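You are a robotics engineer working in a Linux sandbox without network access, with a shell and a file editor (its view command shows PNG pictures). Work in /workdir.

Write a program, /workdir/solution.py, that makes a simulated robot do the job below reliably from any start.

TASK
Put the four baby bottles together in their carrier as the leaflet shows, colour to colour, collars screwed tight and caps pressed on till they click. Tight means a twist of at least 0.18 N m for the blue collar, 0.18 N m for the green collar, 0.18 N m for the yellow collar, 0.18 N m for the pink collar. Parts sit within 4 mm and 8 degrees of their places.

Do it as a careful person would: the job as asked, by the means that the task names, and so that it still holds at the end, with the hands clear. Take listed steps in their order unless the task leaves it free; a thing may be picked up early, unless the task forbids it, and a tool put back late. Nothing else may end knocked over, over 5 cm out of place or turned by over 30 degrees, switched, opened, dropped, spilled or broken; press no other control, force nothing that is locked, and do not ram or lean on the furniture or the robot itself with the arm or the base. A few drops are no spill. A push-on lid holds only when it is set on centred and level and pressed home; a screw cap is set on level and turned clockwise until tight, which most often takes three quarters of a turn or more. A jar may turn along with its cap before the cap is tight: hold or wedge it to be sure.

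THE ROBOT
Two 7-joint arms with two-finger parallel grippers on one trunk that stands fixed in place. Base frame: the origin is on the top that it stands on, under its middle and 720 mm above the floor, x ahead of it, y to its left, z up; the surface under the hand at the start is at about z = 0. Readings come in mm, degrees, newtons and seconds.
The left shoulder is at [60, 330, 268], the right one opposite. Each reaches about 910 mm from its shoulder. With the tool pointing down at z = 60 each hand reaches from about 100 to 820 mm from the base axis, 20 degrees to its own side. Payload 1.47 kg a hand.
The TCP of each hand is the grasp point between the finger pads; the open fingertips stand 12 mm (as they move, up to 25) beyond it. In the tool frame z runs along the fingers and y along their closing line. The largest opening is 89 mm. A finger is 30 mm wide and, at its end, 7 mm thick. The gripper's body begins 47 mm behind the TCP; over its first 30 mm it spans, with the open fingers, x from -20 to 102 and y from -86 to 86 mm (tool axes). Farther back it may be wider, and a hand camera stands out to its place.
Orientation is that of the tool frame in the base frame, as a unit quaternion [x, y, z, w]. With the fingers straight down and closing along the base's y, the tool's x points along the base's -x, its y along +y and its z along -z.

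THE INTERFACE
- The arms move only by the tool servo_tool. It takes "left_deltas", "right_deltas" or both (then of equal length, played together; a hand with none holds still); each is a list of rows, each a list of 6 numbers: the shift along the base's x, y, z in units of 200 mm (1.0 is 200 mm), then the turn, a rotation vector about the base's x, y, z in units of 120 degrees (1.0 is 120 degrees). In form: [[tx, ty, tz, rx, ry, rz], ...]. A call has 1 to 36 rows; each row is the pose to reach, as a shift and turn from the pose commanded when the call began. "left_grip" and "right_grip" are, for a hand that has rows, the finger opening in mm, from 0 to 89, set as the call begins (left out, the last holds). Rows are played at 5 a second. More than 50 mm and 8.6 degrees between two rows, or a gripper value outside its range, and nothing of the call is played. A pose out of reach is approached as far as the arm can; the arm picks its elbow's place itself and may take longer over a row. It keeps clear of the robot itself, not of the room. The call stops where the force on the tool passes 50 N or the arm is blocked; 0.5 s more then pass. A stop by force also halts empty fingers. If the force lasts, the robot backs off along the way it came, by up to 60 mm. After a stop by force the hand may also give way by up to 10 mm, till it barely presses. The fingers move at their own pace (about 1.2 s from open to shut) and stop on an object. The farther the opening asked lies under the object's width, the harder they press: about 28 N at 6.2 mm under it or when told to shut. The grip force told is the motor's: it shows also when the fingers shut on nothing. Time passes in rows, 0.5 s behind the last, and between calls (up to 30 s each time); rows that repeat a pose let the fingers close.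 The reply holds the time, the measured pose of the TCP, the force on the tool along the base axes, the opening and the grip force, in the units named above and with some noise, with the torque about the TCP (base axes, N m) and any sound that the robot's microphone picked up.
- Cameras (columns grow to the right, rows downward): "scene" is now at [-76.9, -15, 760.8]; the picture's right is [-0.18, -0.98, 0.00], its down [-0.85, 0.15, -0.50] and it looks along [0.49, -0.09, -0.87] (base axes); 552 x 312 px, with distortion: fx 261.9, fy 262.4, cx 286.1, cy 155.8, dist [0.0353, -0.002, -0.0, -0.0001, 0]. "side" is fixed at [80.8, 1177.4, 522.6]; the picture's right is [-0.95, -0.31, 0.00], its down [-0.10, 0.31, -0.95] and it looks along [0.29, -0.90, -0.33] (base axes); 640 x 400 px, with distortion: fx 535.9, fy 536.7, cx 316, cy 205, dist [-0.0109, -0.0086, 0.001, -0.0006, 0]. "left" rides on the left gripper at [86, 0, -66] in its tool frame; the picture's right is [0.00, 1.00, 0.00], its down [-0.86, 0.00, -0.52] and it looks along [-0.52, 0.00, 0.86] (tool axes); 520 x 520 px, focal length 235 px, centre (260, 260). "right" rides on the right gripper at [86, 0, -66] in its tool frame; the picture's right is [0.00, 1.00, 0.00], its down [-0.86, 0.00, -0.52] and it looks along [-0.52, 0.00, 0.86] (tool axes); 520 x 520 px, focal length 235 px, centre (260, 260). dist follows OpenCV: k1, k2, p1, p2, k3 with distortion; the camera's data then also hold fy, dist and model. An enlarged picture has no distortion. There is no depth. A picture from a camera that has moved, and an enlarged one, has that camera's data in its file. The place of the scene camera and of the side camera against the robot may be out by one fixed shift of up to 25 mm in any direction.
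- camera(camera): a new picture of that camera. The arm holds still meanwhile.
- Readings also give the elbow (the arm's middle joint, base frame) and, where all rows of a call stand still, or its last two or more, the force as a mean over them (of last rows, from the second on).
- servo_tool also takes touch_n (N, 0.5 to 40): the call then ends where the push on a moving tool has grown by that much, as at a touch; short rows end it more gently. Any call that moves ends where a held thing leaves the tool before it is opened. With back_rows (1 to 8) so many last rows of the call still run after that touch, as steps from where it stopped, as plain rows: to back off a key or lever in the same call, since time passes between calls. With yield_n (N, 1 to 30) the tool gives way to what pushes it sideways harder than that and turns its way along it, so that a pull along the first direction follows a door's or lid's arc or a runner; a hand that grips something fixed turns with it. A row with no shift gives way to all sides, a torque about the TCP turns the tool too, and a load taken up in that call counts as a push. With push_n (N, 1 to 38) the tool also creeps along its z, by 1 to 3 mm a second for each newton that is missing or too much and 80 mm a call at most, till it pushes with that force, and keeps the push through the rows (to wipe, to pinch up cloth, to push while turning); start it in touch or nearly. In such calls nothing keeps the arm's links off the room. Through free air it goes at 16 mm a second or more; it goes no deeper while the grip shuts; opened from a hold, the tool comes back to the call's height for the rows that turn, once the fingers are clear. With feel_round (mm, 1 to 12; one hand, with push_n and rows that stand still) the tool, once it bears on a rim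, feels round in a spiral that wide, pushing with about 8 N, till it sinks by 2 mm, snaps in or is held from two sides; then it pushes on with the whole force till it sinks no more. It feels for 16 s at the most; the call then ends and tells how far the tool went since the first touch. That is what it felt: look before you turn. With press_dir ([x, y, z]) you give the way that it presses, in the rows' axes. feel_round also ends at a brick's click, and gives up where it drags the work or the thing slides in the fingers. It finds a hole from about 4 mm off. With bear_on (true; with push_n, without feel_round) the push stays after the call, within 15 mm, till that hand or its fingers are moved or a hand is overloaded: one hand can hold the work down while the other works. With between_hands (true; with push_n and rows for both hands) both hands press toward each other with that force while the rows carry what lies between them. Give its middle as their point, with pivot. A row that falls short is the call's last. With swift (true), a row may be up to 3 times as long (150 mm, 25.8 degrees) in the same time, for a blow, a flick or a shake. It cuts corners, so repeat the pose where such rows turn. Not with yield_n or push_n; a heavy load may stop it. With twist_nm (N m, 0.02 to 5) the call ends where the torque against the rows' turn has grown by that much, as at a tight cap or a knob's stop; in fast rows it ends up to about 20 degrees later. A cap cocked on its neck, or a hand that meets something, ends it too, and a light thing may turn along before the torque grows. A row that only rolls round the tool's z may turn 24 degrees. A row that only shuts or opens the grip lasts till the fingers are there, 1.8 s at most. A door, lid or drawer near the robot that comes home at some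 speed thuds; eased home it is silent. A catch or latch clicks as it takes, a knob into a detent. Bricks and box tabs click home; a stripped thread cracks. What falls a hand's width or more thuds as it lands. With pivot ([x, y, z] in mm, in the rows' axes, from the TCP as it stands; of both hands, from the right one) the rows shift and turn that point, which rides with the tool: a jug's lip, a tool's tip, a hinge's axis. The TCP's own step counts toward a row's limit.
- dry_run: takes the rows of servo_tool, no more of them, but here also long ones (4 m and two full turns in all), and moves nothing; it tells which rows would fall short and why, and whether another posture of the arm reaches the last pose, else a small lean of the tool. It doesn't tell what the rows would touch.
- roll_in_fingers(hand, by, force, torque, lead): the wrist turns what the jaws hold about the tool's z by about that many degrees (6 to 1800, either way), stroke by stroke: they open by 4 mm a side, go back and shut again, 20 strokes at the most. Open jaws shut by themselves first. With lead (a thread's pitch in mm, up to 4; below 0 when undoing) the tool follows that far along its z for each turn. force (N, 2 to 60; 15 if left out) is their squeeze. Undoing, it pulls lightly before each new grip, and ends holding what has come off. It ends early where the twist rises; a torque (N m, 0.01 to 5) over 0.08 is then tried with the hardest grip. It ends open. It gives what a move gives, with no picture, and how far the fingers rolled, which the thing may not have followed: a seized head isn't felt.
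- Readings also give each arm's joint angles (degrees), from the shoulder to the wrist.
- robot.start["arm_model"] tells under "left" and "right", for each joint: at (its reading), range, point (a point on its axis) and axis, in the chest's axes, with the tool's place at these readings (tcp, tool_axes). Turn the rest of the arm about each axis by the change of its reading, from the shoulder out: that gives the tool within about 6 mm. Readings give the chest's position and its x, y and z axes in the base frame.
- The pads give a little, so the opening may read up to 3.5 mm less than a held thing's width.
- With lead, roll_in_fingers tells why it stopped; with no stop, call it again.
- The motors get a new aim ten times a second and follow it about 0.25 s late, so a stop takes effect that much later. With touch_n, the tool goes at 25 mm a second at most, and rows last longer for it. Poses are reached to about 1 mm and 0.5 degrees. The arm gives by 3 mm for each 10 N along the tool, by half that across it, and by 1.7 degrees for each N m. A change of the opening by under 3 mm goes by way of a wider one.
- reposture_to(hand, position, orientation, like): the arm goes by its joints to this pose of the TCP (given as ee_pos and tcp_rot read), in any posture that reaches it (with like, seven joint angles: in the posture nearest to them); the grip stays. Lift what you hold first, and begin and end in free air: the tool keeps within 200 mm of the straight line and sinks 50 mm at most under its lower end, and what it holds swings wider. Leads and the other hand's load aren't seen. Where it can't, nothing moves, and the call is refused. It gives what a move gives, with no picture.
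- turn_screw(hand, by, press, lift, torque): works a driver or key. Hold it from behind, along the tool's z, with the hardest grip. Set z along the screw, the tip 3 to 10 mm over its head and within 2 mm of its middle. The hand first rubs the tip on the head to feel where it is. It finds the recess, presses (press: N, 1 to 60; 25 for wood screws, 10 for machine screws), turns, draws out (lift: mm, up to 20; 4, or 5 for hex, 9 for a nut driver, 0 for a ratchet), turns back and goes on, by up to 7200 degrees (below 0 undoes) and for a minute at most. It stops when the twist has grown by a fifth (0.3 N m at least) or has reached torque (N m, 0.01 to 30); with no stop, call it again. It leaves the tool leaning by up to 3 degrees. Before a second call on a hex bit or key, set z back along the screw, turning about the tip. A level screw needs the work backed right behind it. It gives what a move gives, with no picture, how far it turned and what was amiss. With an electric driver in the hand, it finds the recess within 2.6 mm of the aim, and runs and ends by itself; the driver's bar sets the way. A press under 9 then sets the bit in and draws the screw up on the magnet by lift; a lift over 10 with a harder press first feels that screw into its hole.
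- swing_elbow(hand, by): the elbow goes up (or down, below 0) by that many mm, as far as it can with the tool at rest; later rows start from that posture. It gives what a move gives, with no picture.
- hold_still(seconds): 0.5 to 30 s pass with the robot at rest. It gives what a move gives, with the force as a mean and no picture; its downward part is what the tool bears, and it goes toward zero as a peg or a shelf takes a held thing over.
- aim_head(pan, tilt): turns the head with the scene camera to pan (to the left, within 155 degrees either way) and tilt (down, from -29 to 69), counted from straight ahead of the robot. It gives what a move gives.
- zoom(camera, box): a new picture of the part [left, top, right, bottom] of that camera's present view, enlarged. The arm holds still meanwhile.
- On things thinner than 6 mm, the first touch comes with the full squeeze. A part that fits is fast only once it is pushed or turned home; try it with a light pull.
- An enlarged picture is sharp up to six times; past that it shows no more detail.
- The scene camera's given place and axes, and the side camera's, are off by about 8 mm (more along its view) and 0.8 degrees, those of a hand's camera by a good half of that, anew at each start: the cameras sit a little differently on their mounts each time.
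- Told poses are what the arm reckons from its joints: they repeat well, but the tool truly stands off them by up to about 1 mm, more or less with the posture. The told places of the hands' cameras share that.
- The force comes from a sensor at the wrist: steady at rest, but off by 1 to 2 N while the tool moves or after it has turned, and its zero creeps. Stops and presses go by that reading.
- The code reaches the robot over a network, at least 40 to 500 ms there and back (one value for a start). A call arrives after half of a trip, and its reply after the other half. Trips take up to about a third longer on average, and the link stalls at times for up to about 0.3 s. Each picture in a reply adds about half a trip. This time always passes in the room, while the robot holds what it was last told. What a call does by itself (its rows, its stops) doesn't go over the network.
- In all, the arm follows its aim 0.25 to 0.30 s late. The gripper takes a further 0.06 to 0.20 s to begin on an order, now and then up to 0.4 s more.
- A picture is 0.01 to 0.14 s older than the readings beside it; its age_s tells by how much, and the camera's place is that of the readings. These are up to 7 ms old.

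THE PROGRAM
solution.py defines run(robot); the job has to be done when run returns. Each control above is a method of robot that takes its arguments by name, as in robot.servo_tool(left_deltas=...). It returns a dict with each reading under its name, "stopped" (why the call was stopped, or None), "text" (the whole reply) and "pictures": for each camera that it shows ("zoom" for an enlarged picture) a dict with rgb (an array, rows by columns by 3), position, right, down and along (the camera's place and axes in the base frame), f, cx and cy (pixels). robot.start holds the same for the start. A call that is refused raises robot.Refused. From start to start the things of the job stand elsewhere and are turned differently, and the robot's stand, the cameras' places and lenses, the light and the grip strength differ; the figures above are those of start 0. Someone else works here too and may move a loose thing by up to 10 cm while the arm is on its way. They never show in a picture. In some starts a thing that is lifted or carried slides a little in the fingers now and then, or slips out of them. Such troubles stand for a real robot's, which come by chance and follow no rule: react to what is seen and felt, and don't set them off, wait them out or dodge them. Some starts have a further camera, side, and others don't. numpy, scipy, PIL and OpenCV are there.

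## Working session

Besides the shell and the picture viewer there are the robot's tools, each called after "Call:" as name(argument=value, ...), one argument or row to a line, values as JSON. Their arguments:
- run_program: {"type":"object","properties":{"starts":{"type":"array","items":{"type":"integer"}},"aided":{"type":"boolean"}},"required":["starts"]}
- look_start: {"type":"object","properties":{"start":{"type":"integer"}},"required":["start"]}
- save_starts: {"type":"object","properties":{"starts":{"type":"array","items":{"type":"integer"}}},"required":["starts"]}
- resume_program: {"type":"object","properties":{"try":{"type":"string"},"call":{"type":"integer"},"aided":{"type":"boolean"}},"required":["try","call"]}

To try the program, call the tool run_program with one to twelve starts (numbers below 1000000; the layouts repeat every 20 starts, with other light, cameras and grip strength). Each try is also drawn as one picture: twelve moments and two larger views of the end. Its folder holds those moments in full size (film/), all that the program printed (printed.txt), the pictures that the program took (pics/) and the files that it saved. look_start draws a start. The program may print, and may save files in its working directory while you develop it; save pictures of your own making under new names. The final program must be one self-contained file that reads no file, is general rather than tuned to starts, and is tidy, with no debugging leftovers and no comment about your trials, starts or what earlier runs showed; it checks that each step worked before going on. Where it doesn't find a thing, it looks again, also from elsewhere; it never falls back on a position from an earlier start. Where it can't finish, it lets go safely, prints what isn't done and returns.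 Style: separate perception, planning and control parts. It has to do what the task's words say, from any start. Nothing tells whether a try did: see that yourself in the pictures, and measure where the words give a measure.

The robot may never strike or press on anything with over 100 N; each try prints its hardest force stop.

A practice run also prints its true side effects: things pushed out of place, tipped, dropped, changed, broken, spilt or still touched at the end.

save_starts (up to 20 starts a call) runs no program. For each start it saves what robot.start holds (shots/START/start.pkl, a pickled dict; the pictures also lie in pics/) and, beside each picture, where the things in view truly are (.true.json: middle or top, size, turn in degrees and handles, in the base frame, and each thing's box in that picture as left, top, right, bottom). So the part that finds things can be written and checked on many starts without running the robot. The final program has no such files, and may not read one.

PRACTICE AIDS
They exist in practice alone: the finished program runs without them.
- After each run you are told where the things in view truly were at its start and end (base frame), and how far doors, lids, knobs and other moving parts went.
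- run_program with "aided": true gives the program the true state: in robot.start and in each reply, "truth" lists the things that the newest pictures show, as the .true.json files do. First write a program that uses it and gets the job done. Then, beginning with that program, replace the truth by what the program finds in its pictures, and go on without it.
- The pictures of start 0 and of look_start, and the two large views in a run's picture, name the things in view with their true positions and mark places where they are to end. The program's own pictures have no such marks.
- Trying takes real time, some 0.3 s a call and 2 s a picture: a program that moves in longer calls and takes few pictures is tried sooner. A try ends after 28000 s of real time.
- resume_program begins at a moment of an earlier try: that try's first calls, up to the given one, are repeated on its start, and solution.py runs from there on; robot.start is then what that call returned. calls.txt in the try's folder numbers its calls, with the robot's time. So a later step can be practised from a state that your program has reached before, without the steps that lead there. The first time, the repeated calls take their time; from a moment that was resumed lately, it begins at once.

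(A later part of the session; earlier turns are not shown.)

View /workdir/view/a.png

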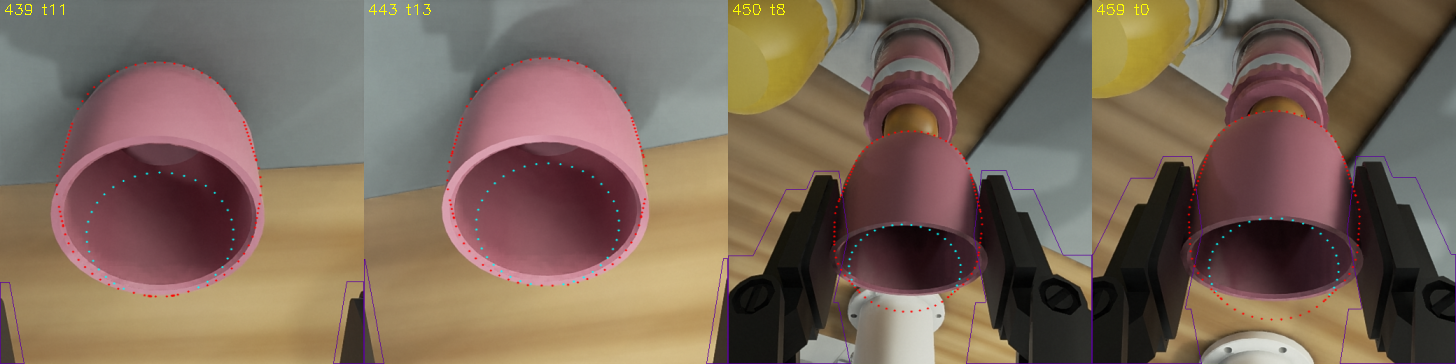

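```bash
cd /workdir; ls; wc -l src/*; cat mk.sh build.sh; cat dev.py
```

```text
build.sh
built.py
dev.py
exp
layouts.pkl
mk.sh
pics
runs
shots
solution.py
src
start0
tools.py
view
  522 src/a_models.py
  264 src/b_fit.py
  130 src/c_find.py
  156 src/d_find.py
  339 src/e_plan.py
  150 src/f_control.py
  497 src/g_job.py
    9 src/shapes.txt
 2067 total
#!/bin/bash
# development build: program + logging wrapper; optional argument: a file of extra code
cd /workdir && ./build.sh && python - "$1" <<'PY'
import sys, ast
t=open('built.py').read()+open('dev.py').read().replace('#EXTRA\n',open(sys.argv[1]).read() if sys.argv[1] else '')
ast.parse(t); open('solution.py','w').write(t)
PY
wc -l built.py; python -m pyflakes built.py 2>/dev/null
#!/bin/bash
cd /workdir
python - <<'PY'
import glob
t=''.join(open(f).read() for f in sorted(glob.glob('src/[a-z]_*.py')))
t=t.replace('#SHAPES\n',open('src/shapes.txt').read())
open('built.py','w').write(t.rstrip()+'\n')
PY


# ---------------------------------------------------------------- development wrapper
import pickle as _pk, time as _tm, traceback as _tb, os as _os, resource as _rs
np.set_printoptions(precision=1, suppress=True, linewidth=220)
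_log = open("log.txt", "w", buffering=1)
_S = {"n": 0, "truth": [], "clock": 0.0, "rec": [], "pic": 0}
def _L(*a): print(f"#{_S['n']} [{_S['clock']:.0f}]", *a, file=_log)
class _Proxy:
    def __init__(s, r): s._r = r; s.start = r.start; s.Refused = r.Refused
    def __getattr__(s, name):
        f = getattr(s._r, name)
        def call(**kw):
            if _S["clock"] > _MAXCLOCK or _S.get("mishaps", 0) > _MAXMISHAPS: raise _Abort
            _S["n"] += 1
            try: r = f(**kw)
            except Exception as x: _L(name, "REFUSED", x); raise
            _S["clock"] = r.get("clock", _S["clock"])
            if r.get("truth") and name in ("camera", "zoom"): _S["truth"] = r["truth"]
            if name == "dry_run":
                if "fall short" in r["text"]: _L("  dry", r["text"][:300])
            elif name in ("camera", "zoom"): _S["pic"] += 1; _L("  " + name, _S["pic"])
            else:
                h = kw.get("hand") or ("left" if "left_deltas" in kw else "right")
                P = Pose(np.array(r[h + "_ee_pos"]), Rotation.from_quat(r[h + "_tcp_rot"]).as_matrix())
                extra = [l for l in r["text"].split("\n") if not l.startswith(("left_", "right_", "chest", "head", "clock", "left joints", "right joints", "truth"))]
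                _L("  ", h[0], len(kw.get(h + "_deltas", [])), {k: (round(v, 2) if isinstance(v, float) else v) for k, v in kw.items() if "deltas" not in k and k not in ("position", "orientation", "like", "hand")}, "" if name == "servo_tool" else name, P.position, P.attitude.round(0), "F", r[h + "_contact_force"], "Mz", r[h + "_moment"][2], "w", r[h + "_gripper_width"], "q", np.round(r[h + "_joint angles"]).astype(int), " | ".join(e.split(";")[0].replace("the force on the tool changed by as much as was asked", "touch").replace(f" ({h} hand)", "") for e in extra if not e.startswith("stops so far"))[:200])
            return r
        return call
def _true(part):
    key = {"bottle": part.colour + " baby", "teat": "teat", "collar": part.colour + " collar", "cap": part.colour + " bottle cap"}[part.kind]
    c = [t for t in _S["truth"] if key in t["name"]]
    if not c: return ""
    t = min(c, key=lambda t: np.linalg.norm(part.middle - t["centre"]))
    return f"ERR {part.middle - t['centre']} tilt {t['tilt']}"
def _P(p): return f"{p.name} {p.middle} t{p.tilt:.1f} {_true(p)}" if p else "None"
def _wrap(cls, name, before=None, after=None):
    f = getattr(cls, name)
    def g(*a, **k):
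        if before: _L(name, before(*a, **k))
        r = f(*a, **k)
        if after: _L(name, "->", after(r, *a, **k))
        return r
    setattr(cls, name, g)
_close = fit_closely
def fit_closely(v, guess, others, stiffness):
    r = _close(v, guess, others, stiffness)
    _S["rec"].append(dict(n=_S["n"], pic=_S["pic"], tcp=v.tool[0], opening=v.opening, lens=dict(vars(v.lens)), guess=guess, result=r, others=list(others), stiffness=stiffness, steps=(), truth=_S["truth"]))
    e = weigh([v], r, others, 1.0)
    _L("close", f"snug {snugness(v, r, others):.2f} score {e.score:.2f}/{e.points}", _P(r), "moved", r.middle - guess.middle)
    return r
def _lean(g): return np.degrees(np.arctan2(g.held.axis[0], -g.held.axis[2]))
_wrap(Scout, "survey", None, lambda r, s, st: f"carrier {s.table.carrier.origin} {bearing(s.table.carrier.frame[:,0]):.1f} leaflet {s.table.leaflet.origin} missing {s.table.missing()} " + str([(h, a.lens.error[:3], np.degrees(a.lens.error[3:])) for h, a in s.mover.arms.items()]) + "".join("\n      " + _P(p) for p in s.table.loose if p.tilt > 6))
_wrap(GripPlanner, "next_transfer", None, lambda r, *a: r and f"{r.hand} {_P(r.part)} lean {_lean(r.grip):.0f} cost {r.pick.cost:.1f} open {r.pick.opening} goal {r.goal.middle} t{r.goal.tilt:.0f}")
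_wrap(Scout, "examine_held", None, lambda r, s, arm, v: f"{r} origin {arm.grip.held.origin} lean {_lean(arm.grip):.1f} roll {np.degrees(arm.grip.held.axis[1]):.1f}")
_wrap(Mover, "straighten", lambda s, arm: f"{arm.hand} drift {s._drift(arm):.0f}", lambda r, *a: r)
_wrap(Scout, "examine_seat", None, lambda r, s, arm, v, c: f"{getattr(r,'score',r):.2f} carrier {s.table.carrier.origin} {bearing(s.table.carrier.frame[:,0]):.1f} " + (_P(s.table.stacks[c][0]) if s.table.stacks[c] else str(s.table.carrier.well(c))))
_wrap(Scout, "search", lambda s, near=None: f"{s.table.missing()} {near}", lambda r, s, near=None: f"{s.table.missing()} {_P(s.table.loose[-1]) if s.table.loose else ''}")
_wrap(Scout, "_find", None, lambda r, s, v, w, g, oc=True: f"{len(v)} views, gone {[p.name for p in g]} " + ("; ".join(f"{x.score:.2f} {_P(x.part)}" for x in r) if len(w) < 8 else str([round(x.score, 2) for x in r])))
_wrap(Scout, "_refind_carrier", None, lambda r, s, v: f"{r} {s.table.carrier.origin}")
class _Abort(Exception): pass
_mi = Mishap.__init__
def _minit(s, *a):
    _mi(s, *a); _L("MISHAP", *a); _S["mishaps"] = _S.get("mishaps", 0) + 1
Mishap.__init__ = _minit
class _Pickler(_pk.Pickler):
    def persistent_id(s, o):
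        if isinstance(o, type) and globals().get(o.__name__) is o and o.__module__ == Pose.__module__: return o.__name__
        if isinstance(o, _Proxy): return "robot"
def _save(fitter):
    with open(f"state_{_S['n']}.pkl", "wb") as f: _Pickler(f).dump(fitter)
def _load(path, robot):
    class U(_pk.Unpickler):
        def persistent_load(s, name): return robot if name == "robot" else globals()[name]
    return U(open(path, "rb")).load()
for _name in ("fit", "tighten", "press_cap"):
    _wrap(Fitter, _name, lambda s, *a: (_save(s), a)[1])
_RESUME = None; _MAXCLOCK = 1100; _MAXMISHAPS = 8
def _experiment(fitter): assemble(fitter.table, fitter)
#EXTRA
_run = run
def run(robot):
    t0 = _tm.time()
    try:
        if _RESUME:
            _S["n"] = int(_RESUME.split("_")[-1][:-4]); _S["clock"] = robot.start["clock"]
            _experiment(_load(_RESUME, _Proxy(robot)))
        else: _run(_Proxy(robot))
    except _Abort: print("ABORTED by the development limits")
    except Exception: _L(_tb.format_exc()); print(_tb.format_exc()[-600:])
    def plain(x):
        if isinstance(x, (Part, Carrier, Leaflet)): return (type(x).__name__, {k: v for k, v in vars(x).items() if not (k == "frame" and isinstance(x, Part))})
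        return [plain(y) for y in x] if isinstance(x, list) else x
    _pk.dump([{k: plain(v) for k, v in r.items()} for r in _S["rec"]], open("fits.pkl", "wb"))
    print(f"calls {_S['n']} pics {_S['pic']} clock {_S['clock']:.0f} real {_tm.time() - t0:.0f} cpu {_tm.process_time():.0f} MB {_rs.getrusage(0).ru_maxrss // 1024} cpus {_os.cpu_count()}")
```

```bash
cd /workdir; cat src/a_models.py src/shapes.txt
```

```text
"""Assemble four baby bottles in their carrier: bottles, teats, collars, caps.

Sections: models of the things, perception, planning, control, the job.
Lengths are in mm, angles in degrees, places in the robot's base frame.
"""
from collections import Counter
from contextlib import suppress
from dataclasses import dataclass, field, replace
from functools import cache, cached_property
from itertools import chain as in_turn, groupby, islice, product
from typing import NamedTuple

import cv2
import numpy as np
from scipy import ndimage
from scipy.spatial.transform import Rotation

# ======================================================================================
# Models of the things
# ======================================================================================

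UP = np.array([0.0, 0.0, 1.0])
HANDS = ("left", "right")
KINDS = ("bottle", "teat", "collar", "cap")
COLOURS = ("blue", "green", "yellow", "pink")
PAINTS = COLOURS + ("amber",)
GLASS, HOLE, UNPAINTED = len(PAINTS), len(PAINTS) + 1, -1


def unit(v):
    v = np.asarray(v, float)
    return v / np.maximum(np.linalg.norm(v, axis=-1, keepdims=True), 1e-9)


def angle_between(a, b):
    return float(np.degrees(np.arccos(np.clip(unit(a) @ unit(b), -1, 1))))


def about(axis, degrees):
    """Rotation matrix for a turn about an axis."""
    return Rotation.from_rotvec(unit(axis) * np.radians(degrees)).as_matrix()


def swing(a, b):
    """The smallest rotation that takes direction a to direction b."""
    axis = np.cross(a, b)
    if np.linalg.norm(axis) < 1e-6:
        axis = np.cross(a, np.eye(3)[np.argmin(np.abs(a))])
    return about(axis, angle_between(a, b))


def heading(degrees):
    return np.array([np.cos(np.radians(degrees)), np.sin(np.radians(degrees)), 0.0])


def bearing(direction):
    return float(np.degrees(np.arctan2(direction[1], direction[0])))


def box_distance(points, low, high):
    """Signed distance from points to an axis-aligned box."""
    out = np.maximum(np.asarray(low) - points, points - np.asarray(high))
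    return np.linalg.norm(np.maximum(out, 0), axis=-1) + np.minimum(out.max(-1), 0)


class Pose(NamedTuple):
    """Where the tool is and how it is turned."""
    position: np.ndarray
    rotation: np.ndarray

    DOWN = np.diag([-1.0, 1.0, -1.0])

    @staticmethod
    def facing(position, yaw, roll=0.0, pitch=0.0):
        """The tool pointing down, then leant, then turned about the vertical."""
        lean = Rotation.from_rotvec([roll, pitch, 0], degrees=True).as_matrix()
        return Pose(np.array(position, float), about(UP, yaw) @ lean @ Pose.DOWN)

    @property
    def attitude(self):
        """The yaw, roll and pitch that facing takes."""
        upright = self.rotation @ self.DOWN
        turn = swing(upright[:, 2], UP) @ upright
        roll, pitch, _ = Rotation.from_matrix(turn.T @ upright).as_rotvec(degrees=True)
        return np.array([bearing(turn[:, 0]), roll, pitch])

    def raised(self, height):
        return Pose(self.position + height * UP, self.rotation)

    def backed(self, distance):
        return Pose(self.position - distance * self.rotation[:, 2], self.rotation)

    def apart(self, other):
        """The distance and the angle to another pose."""
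        turn = Rotation.from_matrix(other.rotation @ self.rotation.T).magnitude()
        return np.array([np.linalg.norm(other.position - self.position), np.degrees(turn)])

    def toward(self, other, share):
        turn = Rotation.from_matrix(other.rotation @ self.rotation.T) ** share
        return Pose(self.position + share * (other.position - self.position), turn.as_matrix() @ self.rotation)

    def to_tool(self, body):
        return body.moved(self.rotation.T, -self.position @ self.rotation)

    def to_base(self, body):
        return body.moved(self.rotation, self.position)


@dataclass
class Edges:
    """Points on the edges that a camera should see of a body.

    inward leads from each point onto the painted side, where paint names one."""
    points: np.ndarray
    tangents: np.ndarray
    inward: np.ndarray
    paint: np.ndarray

    def __getitem__(self, keep):
        return Edges(self.points[keep], self.tangents[keep], self.inward[keep], self.paint[keep])

    def moved(self, frame, origin):
        return Edges(self.points @ frame.T + origin, self.tangents @ frame.T, self.inward @ frame.T, self.paint)

    @staticmethod
    def join(pieces):
        return Edges(*(np.concatenate([getattr(p, name) for p in pieces])
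                       for name in ("points", "tangents", "inward", "paint")))

    @staticmethod
    def line(start, end, spacing, inward=UP, paint=UNPAINTED):
        run = np.subtract(end, start)
        count = max(2, int(np.linalg.norm(run) / spacing))
        return Edges(start + np.outer((np.arange(count) + 0.5) / count, run), np.tile(unit(run), (count, 1)),
                     np.tile(inward, (count, 1)), np.full(count, paint))

    @staticmethod
    def polygon(corners, spacing, paint):
        return Edges.join([Edges.line(a, b, spacing, unit(corners.mean(0) - (a + b) / 2), paint)
                           for a, b in zip(corners, np.roll(corners, -1, 0))])

    @staticmethod
    def circle(radius, height, spacing):
        count = max(8, int(2 * np.pi * radius / spacing))
        turn = (np.arange(count) + 0.5) * 2 * np.pi / count
        out = np.stack([np.cos(turn), np.sin(turn), np.zeros(count)], 1)
        return Edges(radius * out + height * UP, np.cross(UP, out), -out, np.full(count, UNPAINTED))


class Shape:
    """A body of revolution, given by (radius, height) pairs from its foot to its top."""

    def __init__(self, profile, painted=None, top_bore=0.0, foot_bore=0.0, bare=UNPAINTED):
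        self.profile = np.array([(foot_bore, 0.0), *profile, (top_bore, profile[-1][1])], float)
        self.radius, self.height = self.profile.max(0)
        self.painted = painted or (0.0, self.height)
        self.steps = np.diff(self.profile, axis=0)
        self.normals = unit(self.steps[:, ::-1] * [1, -1])
        middles = self.profile[:-1, 1] + self.steps[:, 1] / 2
        self.coloured = (middles >= self.painted[0]) & (middles <= self.painted[1])
        self.heights = self.profile[1:-1, 1] + 1e-4 * np.arange(len(profile))
        self.bare = bare
        self.sight_steps = np.geomspace(1.5, self.height + self.radius, 16)

    def radius_at(self, z):
        return np.interp(z, self.heights, self.profile[1:-1, 0])

    def contains(self, points, span=None, skin=0.5):
        low, high = span or (0.0, self.height)
        z = points[..., 2]
        inside = np.hypot(points[..., 0], points[..., 1]) < self.radius_at(z) - skin
        return inside & (z > low + skin) & (z < high - skin)

    def distance(self, points):
        """Signed distance from points, in the shape's frame, to its solid."""
        flat = np.stack([np.hypot(points[:, 0], points[:, 1]), points[:, 2]], -1)
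        starts = self.profile[:-1].copy()
        steps = self.steps.copy()
        starts[0, 0], steps[0, 0], steps[-1, 0] = 0.0, self.profile[1, 0], -self.profile[-2, 0]
        offset = flat[:, None] - starts
        along = np.clip((offset * steps).sum(-1) / (steps * steps).sum(-1), 0, 1)
        gap = np.linalg.norm(offset - along[..., None] * steps, axis=-1).min(1)
        return np.where(self.contains(points, skin=0.0), -gap, gap)

    def surface(self, around=12, spacing=10.0):
        """Points spread over the outside."""
        z = np.union1d(self.heights, np.arange(0, self.height, spacing))
        ring = np.array([heading(a) for a in np.arange(around) * 360 / around])
        return (self.radius_at(z)[:, None, None] * ring + z[:, None, None] * UP).reshape(-1, 3)

    def edges(self, eye, paint, spacing):
        """Outlines and creases as seen from eye, in the shape's frame."""
        edges = Edges.join([self._circles(eye, paint, spacing), self._flanks(eye, paint, spacing)])
        sight = unit(eye - edges.points)[:, None] * self.sight_steps[:, None]
        hidden = self.contains(edges.points[:, None] + sight).any(1)
        backed = self.contains(edges.points[:, None] - sight, self.painted).any(1)
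        if self.coloured.all():
            hole = np.abs(np.hypot(*edges.points[:, :2].T)[:, None] - self.profile[[0, -1], 0]).min(1) < 0.01
            edges.paint = np.select([hole, backed], [HOLE, UNPAINTED], edges.paint)
        else:
            rim = np.abs(edges.points[:, 2, None] - self.painted).min(1) < 0.01
            end_on = abs(unit(eye - self.height / 2 * UP)[2]) > 0.97
            edges.paint = np.where((backed & ~rim) | (end_on & (edges.paint == paint)), UNPAINTED, edges.paint)
        return edges[~hidden]

    @cache
    def _rings(self, spacing):
        """Points round every corner of the profile, with the faces below and above each."""
        rings = [(j, Edges.circle(r, z, spacing)) for j, (r, z) in enumerate(self.profile) if r > 0]
        corner = np.concatenate([np.full(len(ring.points), j) for j, ring in rings])
        return Edges.join([ring for _, ring in rings]), np.clip([corner - 1, corner], 0, len(self.steps) - 1)

    def _circles(self, eye, paint, spacing):
        rings, faces = self._rings(spacing)
        out, sight = -rings.inward, unit(eye - rings.points)
        normals = self.normals[faces]
        lit = normals[..., 0] * (out * sight).sum(1) + normals[..., 1] * sight[:, 2] > 0.03
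        (ar, az), (br, bz) = normals.transpose(0, 2, 1)
        coloured = self.coloured[faces]
        free = faces[0] == faces[1]
        sharp = free | (ar * br + az * bz < 0.88) | (coloured[0] != coloured[1])
        outline = (lit[0] != lit[1]) & (ar * bz - az * br > 0)
        shown = lit & ~(free & [faces[0] == 0, faces[0] != 0])
        tinted = shown & coloured
        from_below = np.where(tinted.any(0), tinted[0], shown[0])
        step = unit(np.where(from_below[:, None], -self.steps[faces[0]], self.steps[faces[1]]))
        paints = np.select([tinted[0] != tinted[1], outline], [paint, self.bare], UNPAINTED)
        return Edges(rings.points, rings.tangents, step[:, :1] * out + step[:, 1:] * UP,
                     paints)[(lit.all(0) & sharp) | outline]

    @cache
    def _meridian(self, spacing):
        """Points along the profile and the face that each lies on."""
        counts = np.round(np.linalg.norm(self.steps, axis=1) / spacing).astype(int)
        faces = np.repeat(np.arange(len(counts)), counts)
        along = np.concatenate([(np.arange(n) + 0.5) / max(n, 1) for n in counts])
        return self.profile[faces] + along[:, None] * self.steps[faces], faces

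    def _flanks(self, eye, paint, spacing):
        places, faces = self._meridian(spacing)
        graze = ((places - [0, eye[2]]) * self.normals[faces]).sum(1)
        span = self.normals[faces, 0] * np.hypot(eye[0], eye[1])
        keep = np.tile(np.nonzero(np.abs(graze) < span)[0], 2)
        places, faces = places[keep], faces[keep]
        turn = np.arctan2(eye[1], eye[0]) + np.repeat([-1, 1], len(keep) // 2) * np.arccos(graze[keep] / span[keep])
        out = np.stack([np.cos(turn), np.sin(turn), 0 * turn], 1)
        points, tangents, inward = (flat[:, :1] * out + flat[:, 1:] * UP
                                    for flat in (places, unit(self.steps[faces]), -self.normals[faces]))
        return Edges(points, tangents, inward, np.where(self.coloured[faces], paint, self.bare))


#SHAPES


@dataclass(eq=False)
class Part:
    """A bottle, teat, collar or cap: where the middle of its foot is and where its axis points."""
    kind: str
    colour: str
    origin: np.ndarray
    axis: np.ndarray = field(default_factory=UP.copy)

    @property
    def name(self):
        return "teat" if self.kind == "teat" else f"{self.colour} {self.kind}"

    @property
    def shape(self):
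        return SHAPES[self.kind]

    @cached_property
    def frame(self):
        return swing(UP, self.axis)

    @property
    def middle(self):
        return self.at(self.shape.height / 2)

    @property
    def size(self):
        return np.hypot(self.shape.radius, self.shape.height / 2)

    @property
    def tilt(self):
        return angle_between(self.axis, UP)

    @property
    def lowest(self):
        r, z = self.shape.profile.T
        return self.origin[2] + (z * self.axis[2] - r * np.hypot(*self.axis[:2])).min()

    def at(self, height):
        return self.origin + height * self.axis

    def moved(self, rotation, shift):
        return replace(self, origin=rotation @ self.origin + shift, axis=rotation @ self.axis)

    def reversed(self):
        """The part end for end, with its paint in the same place."""
        return replace(self, origin=self.at(sum(self.shape.painted)), axis=-self.axis)

    def upright(self):
        return replace(self, origin=self.middle - self.shape.height / 2 * UP, axis=UP)

    def above_table(self):
        return self.moved(np.eye(3), max(-self.lowest, 0.0) * UP)

    def sits_at(self, seat):
        """Whether the part is where that one is, as nearly as a picture can tell."""
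        offset = self.middle - seat.middle
        return np.hypot(*offset[:2]) < 3.5 and abs(offset[2]) < 3.5 and self.tilt < 6

    def surface(self):
        return self.shape.surface() @ self.frame.T + self.origin

    def contains(self, points):
        return self.shape.contains((points - self.origin) @ self.frame)

    def distance(self, points):
        return self.shape.distance((points - self.origin) @ self.frame)

    def edges(self, eye, spacing):
        frame = self.frame
        return self.shape.edges((eye - self.origin) @ frame, PAINTS.index(self.colour), spacing).moved(frame, self.origin)


@dataclass(eq=False)
class Carrier:
    """The plate with its row of wells; its x runs along the row, its y toward the labels."""
    origin: np.ndarray
    frame: np.ndarray
    colours: tuple

    FLOOR = 8.0
    PITCH = 80.0
    PLATE = np.array([[-165.0, -42.0, 0.0], [165.0, 48.0, 8.0]])
    LABEL = np.array([[-21.8, 34.1, 8.1], [21.8, 34.1, 8.1], [21.8, 44.8, 8.1], [-21.8, 44.8, 8.1]])
    BORE = (26.4, 20.0)
    size = 175.0

    @property
    def middle(self):
        return self.origin + self.FLOOR * UP

    def _slot(self, colour):
        return np.array([(self.colours.index(colour) - 1.5) * self.PITCH, 0.0, self.FLOOR])

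    def well(self, colour):
        """The middle of that well's floor."""
        return self.origin + self.frame @ self._slot(colour)

    def moved(self, rotation, shift):
        return replace(self, origin=rotation @ self.origin + shift, frame=rotation @ self.frame)

    def _from_nearest_well(self, points):
        local = (points - self.origin) @ self.frame - self.FLOOR * UP
        local[..., 0] -= (np.clip(np.round(local[..., 0] / self.PITCH + 1.5), 0, 3) - 1.5) * self.PITCH
        return local

    def contains(self, points):
        return WELL.contains(self._from_nearest_well(points))

    def distance(self, points):
        plate = box_distance((points - self.origin) @ self.frame, *self.PLATE)
        return np.minimum(plate, WELL.distance(self._from_nearest_well(points)))

    def edges(self, eye, spacing):
        local = (eye - self.origin) @ self.frame
        pieces = []
        for colour in self.colours:
            slot, paint = self._slot(colour), PAINTS.index(colour)
            ring = WELL.edges(local - slot, paint, spacing)
            pieces.append(ring[ring.paint != UNPAINTED].moved(np.eye(3), slot))
            pieces.append(Edges.polygon(self.LABEL + [slot[0], 0, 0], spacing, paint))
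        edges = Edges.join(pieces).moved(self.frame, self.origin)
        bores = [Edges.circle(*self.BORE, spacing).moved(self.frame, self.well(colour)) for colour in self.colours]
        return Edges.join([edges[~blocked(edges.points, eye, [self])], *bores])


@dataclass(eq=False)
class Leaflet:
    """The leaflet on its stand, with the wall and the window behind it.

    origin is the middle of its foot; x leads to the wall."""
    origin: np.ndarray
    frame: np.ndarray

    HALF_WIDTH = 210.0
    size = np.inf
    SLOPE = np.array([np.sin(np.radians(28)), 0.0, np.cos(np.radians(28))])
    BOXES = (((190, -2e3, -1e3), (2e3, 2e3, 2e3)), ((160, -2e3, 0), (2e3, -230, 2e3)), ((112, -2e3, 0), (2e3, -230, 40)))

    @property
    def middle(self):
        return self.origin

    def moved(self, rotation, shift):
        return replace(self, origin=rotation @ self.origin + shift, frame=rotation @ self.frame)

    def distance(self, points):
        local = (points - self.origin) @ self.frame
        block = box_distance(local, (0, -self.HALF_WIDTH, -50), (400, self.HALF_WIDTH, 280))
        board = np.maximum(block, local @ np.cross(self.SLOPE, [0, 1, 0]))
        return np.min([board] + [box_distance(local, *box) for box in self.BOXES], axis=0)

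    def edges(self, eye, spacing):
        corners = np.outer([-1, 1], [0, self.HALF_WIDTH, 0])
        lines = [Edges.line(*corners, 2 * spacing)] + [Edges.line(c, c + 250 * self.SLOPE, 2 * spacing) for c in corners]
        return Edges.join(lines).moved(self.frame, self.origin)


@dataclass
class Trunk:
    """What one hand must avoid of the robot: the head's post, both arms' columns, the other arm's shoulder."""
    hand: str

    COLUMNS = np.array([[60.0, 330.0], [60.0, -330.0]])
    middle, size = np.zeros(3), np.inf

    @staticmethod
    def post_distance(points):
        return np.minimum(box_distance(points, (-110, -45, -50), (65, 45, 135)),
                          box_distance(points, (-140, -22, -50), (25, 22, 900)))

    def distance(self, points):
        columns = np.linalg.norm(points[:, None, :2] - self.COLUMNS, axis=2)
        shoulder = np.maximum(columns[:, 1 - HANDS.index(self.hand)] - 135, 170 - points[:, 2])
        return np.min([self.post_distance(points), columns.min(1) - 62, shoulder], axis=0)


@dataclass
class Table:
    """What is known to be on the table."""
    carrier: Carrier = None
    leaflet: Leaflet = None
    ground: "Ground" = None
    loose: list = field(default_factory=list)
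    stacks: dict = field(default_factory=lambda: {colour: [] for colour in COLOURS})
    done: set = field(default_factory=set)

    SEATS = {"bottle": 0.0, "teat": 103.0, "collar": 104.0, "cap": 111.5}
    HOME = {"bottle": 0.0, "teat": 103.0, "collar": 97.5, "cap": 110.0}

    @staticmethod
    def sort(kind, colour):
        """The kind and the paint of the part that a bottle of that colour takes."""
        return kind, "amber" if kind == "teat" else colour

    def parts(self):
        return self.loose + [part for stack in self.stacks.values() for part in stack]

    def things(self, *but):
        return [thing for thing in [self.carrier] + self.parts() if thing and thing not in but]

    def fixtures(self, hand):
        return [Trunk(hand)] + ([self.leaflet] if self.leaflet else [])

    def missing(self):
        """The sorts of the parts whose places are not known."""
        sorts = [self.sort(kind, colour) for kind in KINDS for colour in COLOURS]
        for part in self.parts():
            sorts.remove((part.kind, part.colour))
        return sorts

    def seat(self, kind, colour):
        """The part as it stands when it has just been set in its place."""
        stack = self.stacks[colour]
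        foot = stack[0].origin if stack else self.carrier.well(colour)
        return Part(*self.sort(kind, colour), foot + self.SEATS[kind] * UP)

    def settle(self, kind, colour):
        """Note that the part is right home."""
        stack = self.stacks[colour]
        stack[-1] = replace(stack[-1], origin=stack[0].origin + self.HOME[kind] * UP)
        self.done.add((kind, colour))

    def unseat(self, colour):
        """Note that the top part of that stack is no longer there."""
        self.done.discard((self.stacks[colour].pop().kind, colour))

    def move_carrier(self, carrier):
        """Take over a new place of the carrier, with all that stands in it."""
        rotation = carrier.frame @ self.carrier.frame.T
        shift = carrier.origin - rotation @ self.carrier.origin
        self.stacks = {colour: [part.moved(rotation, shift) for part in stack] for colour, stack in self.stacks.items()}
        self.carrier = carrier


def blocked(points, eye, bodies):
    """Which of the points the bodies hide from eye."""
    hidden = np.zeros(len(points), bool)
    sight = unit(eye - points)
    for body in bodies:
        nearest = ((body.middle - points) * sight).sum(1)
        passing = np.linalg.norm(points + nearest[:, None] * sight - body.middle, axis=1)
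        ask = (passing < body.size) & (nearest > -body.size) & ~hidden
        if ask.any():
            start = np.maximum(nearest[ask] - body.size, 2.0)
            along = start[:, None] + np.linspace(0, min(2 * body.size, 130), 28)
            hidden[ask] = body.contains(points[ask, None] + along[..., None] * sight[ask, None]).any(1)
    return hidden


def finger_reach(opening):
    """How far the fingertips stand beyond the TCP: they swing forward as they close."""
    return 12 + np.sqrt(55 ** 2 - (35.465 - (88.9 - opening) / 2) ** 2) - 42.04


def gripper_boxes(opening):
    """The hand as boxes (low corner, high corner) in the tool frame."""
    pad, tip = opening / 2, finger_reach(opening)
    elbow = 66 + 0.23 * opening
    finger = [((-15, pad, tip - 10), (15, pad + 7, tip)),
              ((-15, pad, tip - 38), (15, pad + 13.5, tip - 10)),
              ((-17, pad + 2, tip - 56), (17, pad + 21, tip - 38)),
              ((-19, 15, tip - 66), (19, (pad + 21 + elbow) / 2, tip - 52)),
              ((-19, 15, tip - 96), (19, elbow, tip - 66))]
    mirrored = [((lo[0], -hi[1], lo[2]), (hi[0], -lo[1], hi[2])) for lo, hi in finger]
    body = [((-22, -50, -75), (22, 50, -47)), ((-37, -50, -150), (37, 50, -75)),
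            ((-56, -30, -122), (-37, 30, -83)), ((37, -24, -135), (108, 24, -62))]
    return np.array(finger + mirrored + body, float)

SHAPES = {
    "bottle": Shape([(23.5, 0), (25.5, 3), (25.5, 76.5), (24.0, 76.5), (24.0, 79), (22.6, 84), (17.0, 93.5), (17.2, 110)],
                    painted=(0, 76.5), top_bore=15.3, foot_bore=20.5, bare=GLASS),
    "teat": Shape([(12.1, 0), (14.5, 3), (14.5, 7), (17.5, 7), (17.5, 10), (13.2, 10), (13.2, 19), (11.6, 24), (8.8, 27.3),
                   (5.7, 29.3), (4.9, 35), (5.7, 38.5), (5.0, 41.3), (1.5, 43.7)]),
    "collar": Shape([(24.6, 0), (24.6, 12), (21.5, 12), (21.5, 17.9), (20.4, 19)], top_bore=14.3, foot_bore=20.0),
    "cap": Shape([(24.65, 0), (24.75, 26.4), (22.05, 38), (15.9, 46)], foot_bore=22.0),
}
WELL = Shape([(31.0, 0), (31.0, 8.3), (31.0, 19.1), (31.0, 22)], painted=(8.3, 19.1), top_bore=28.4)
```

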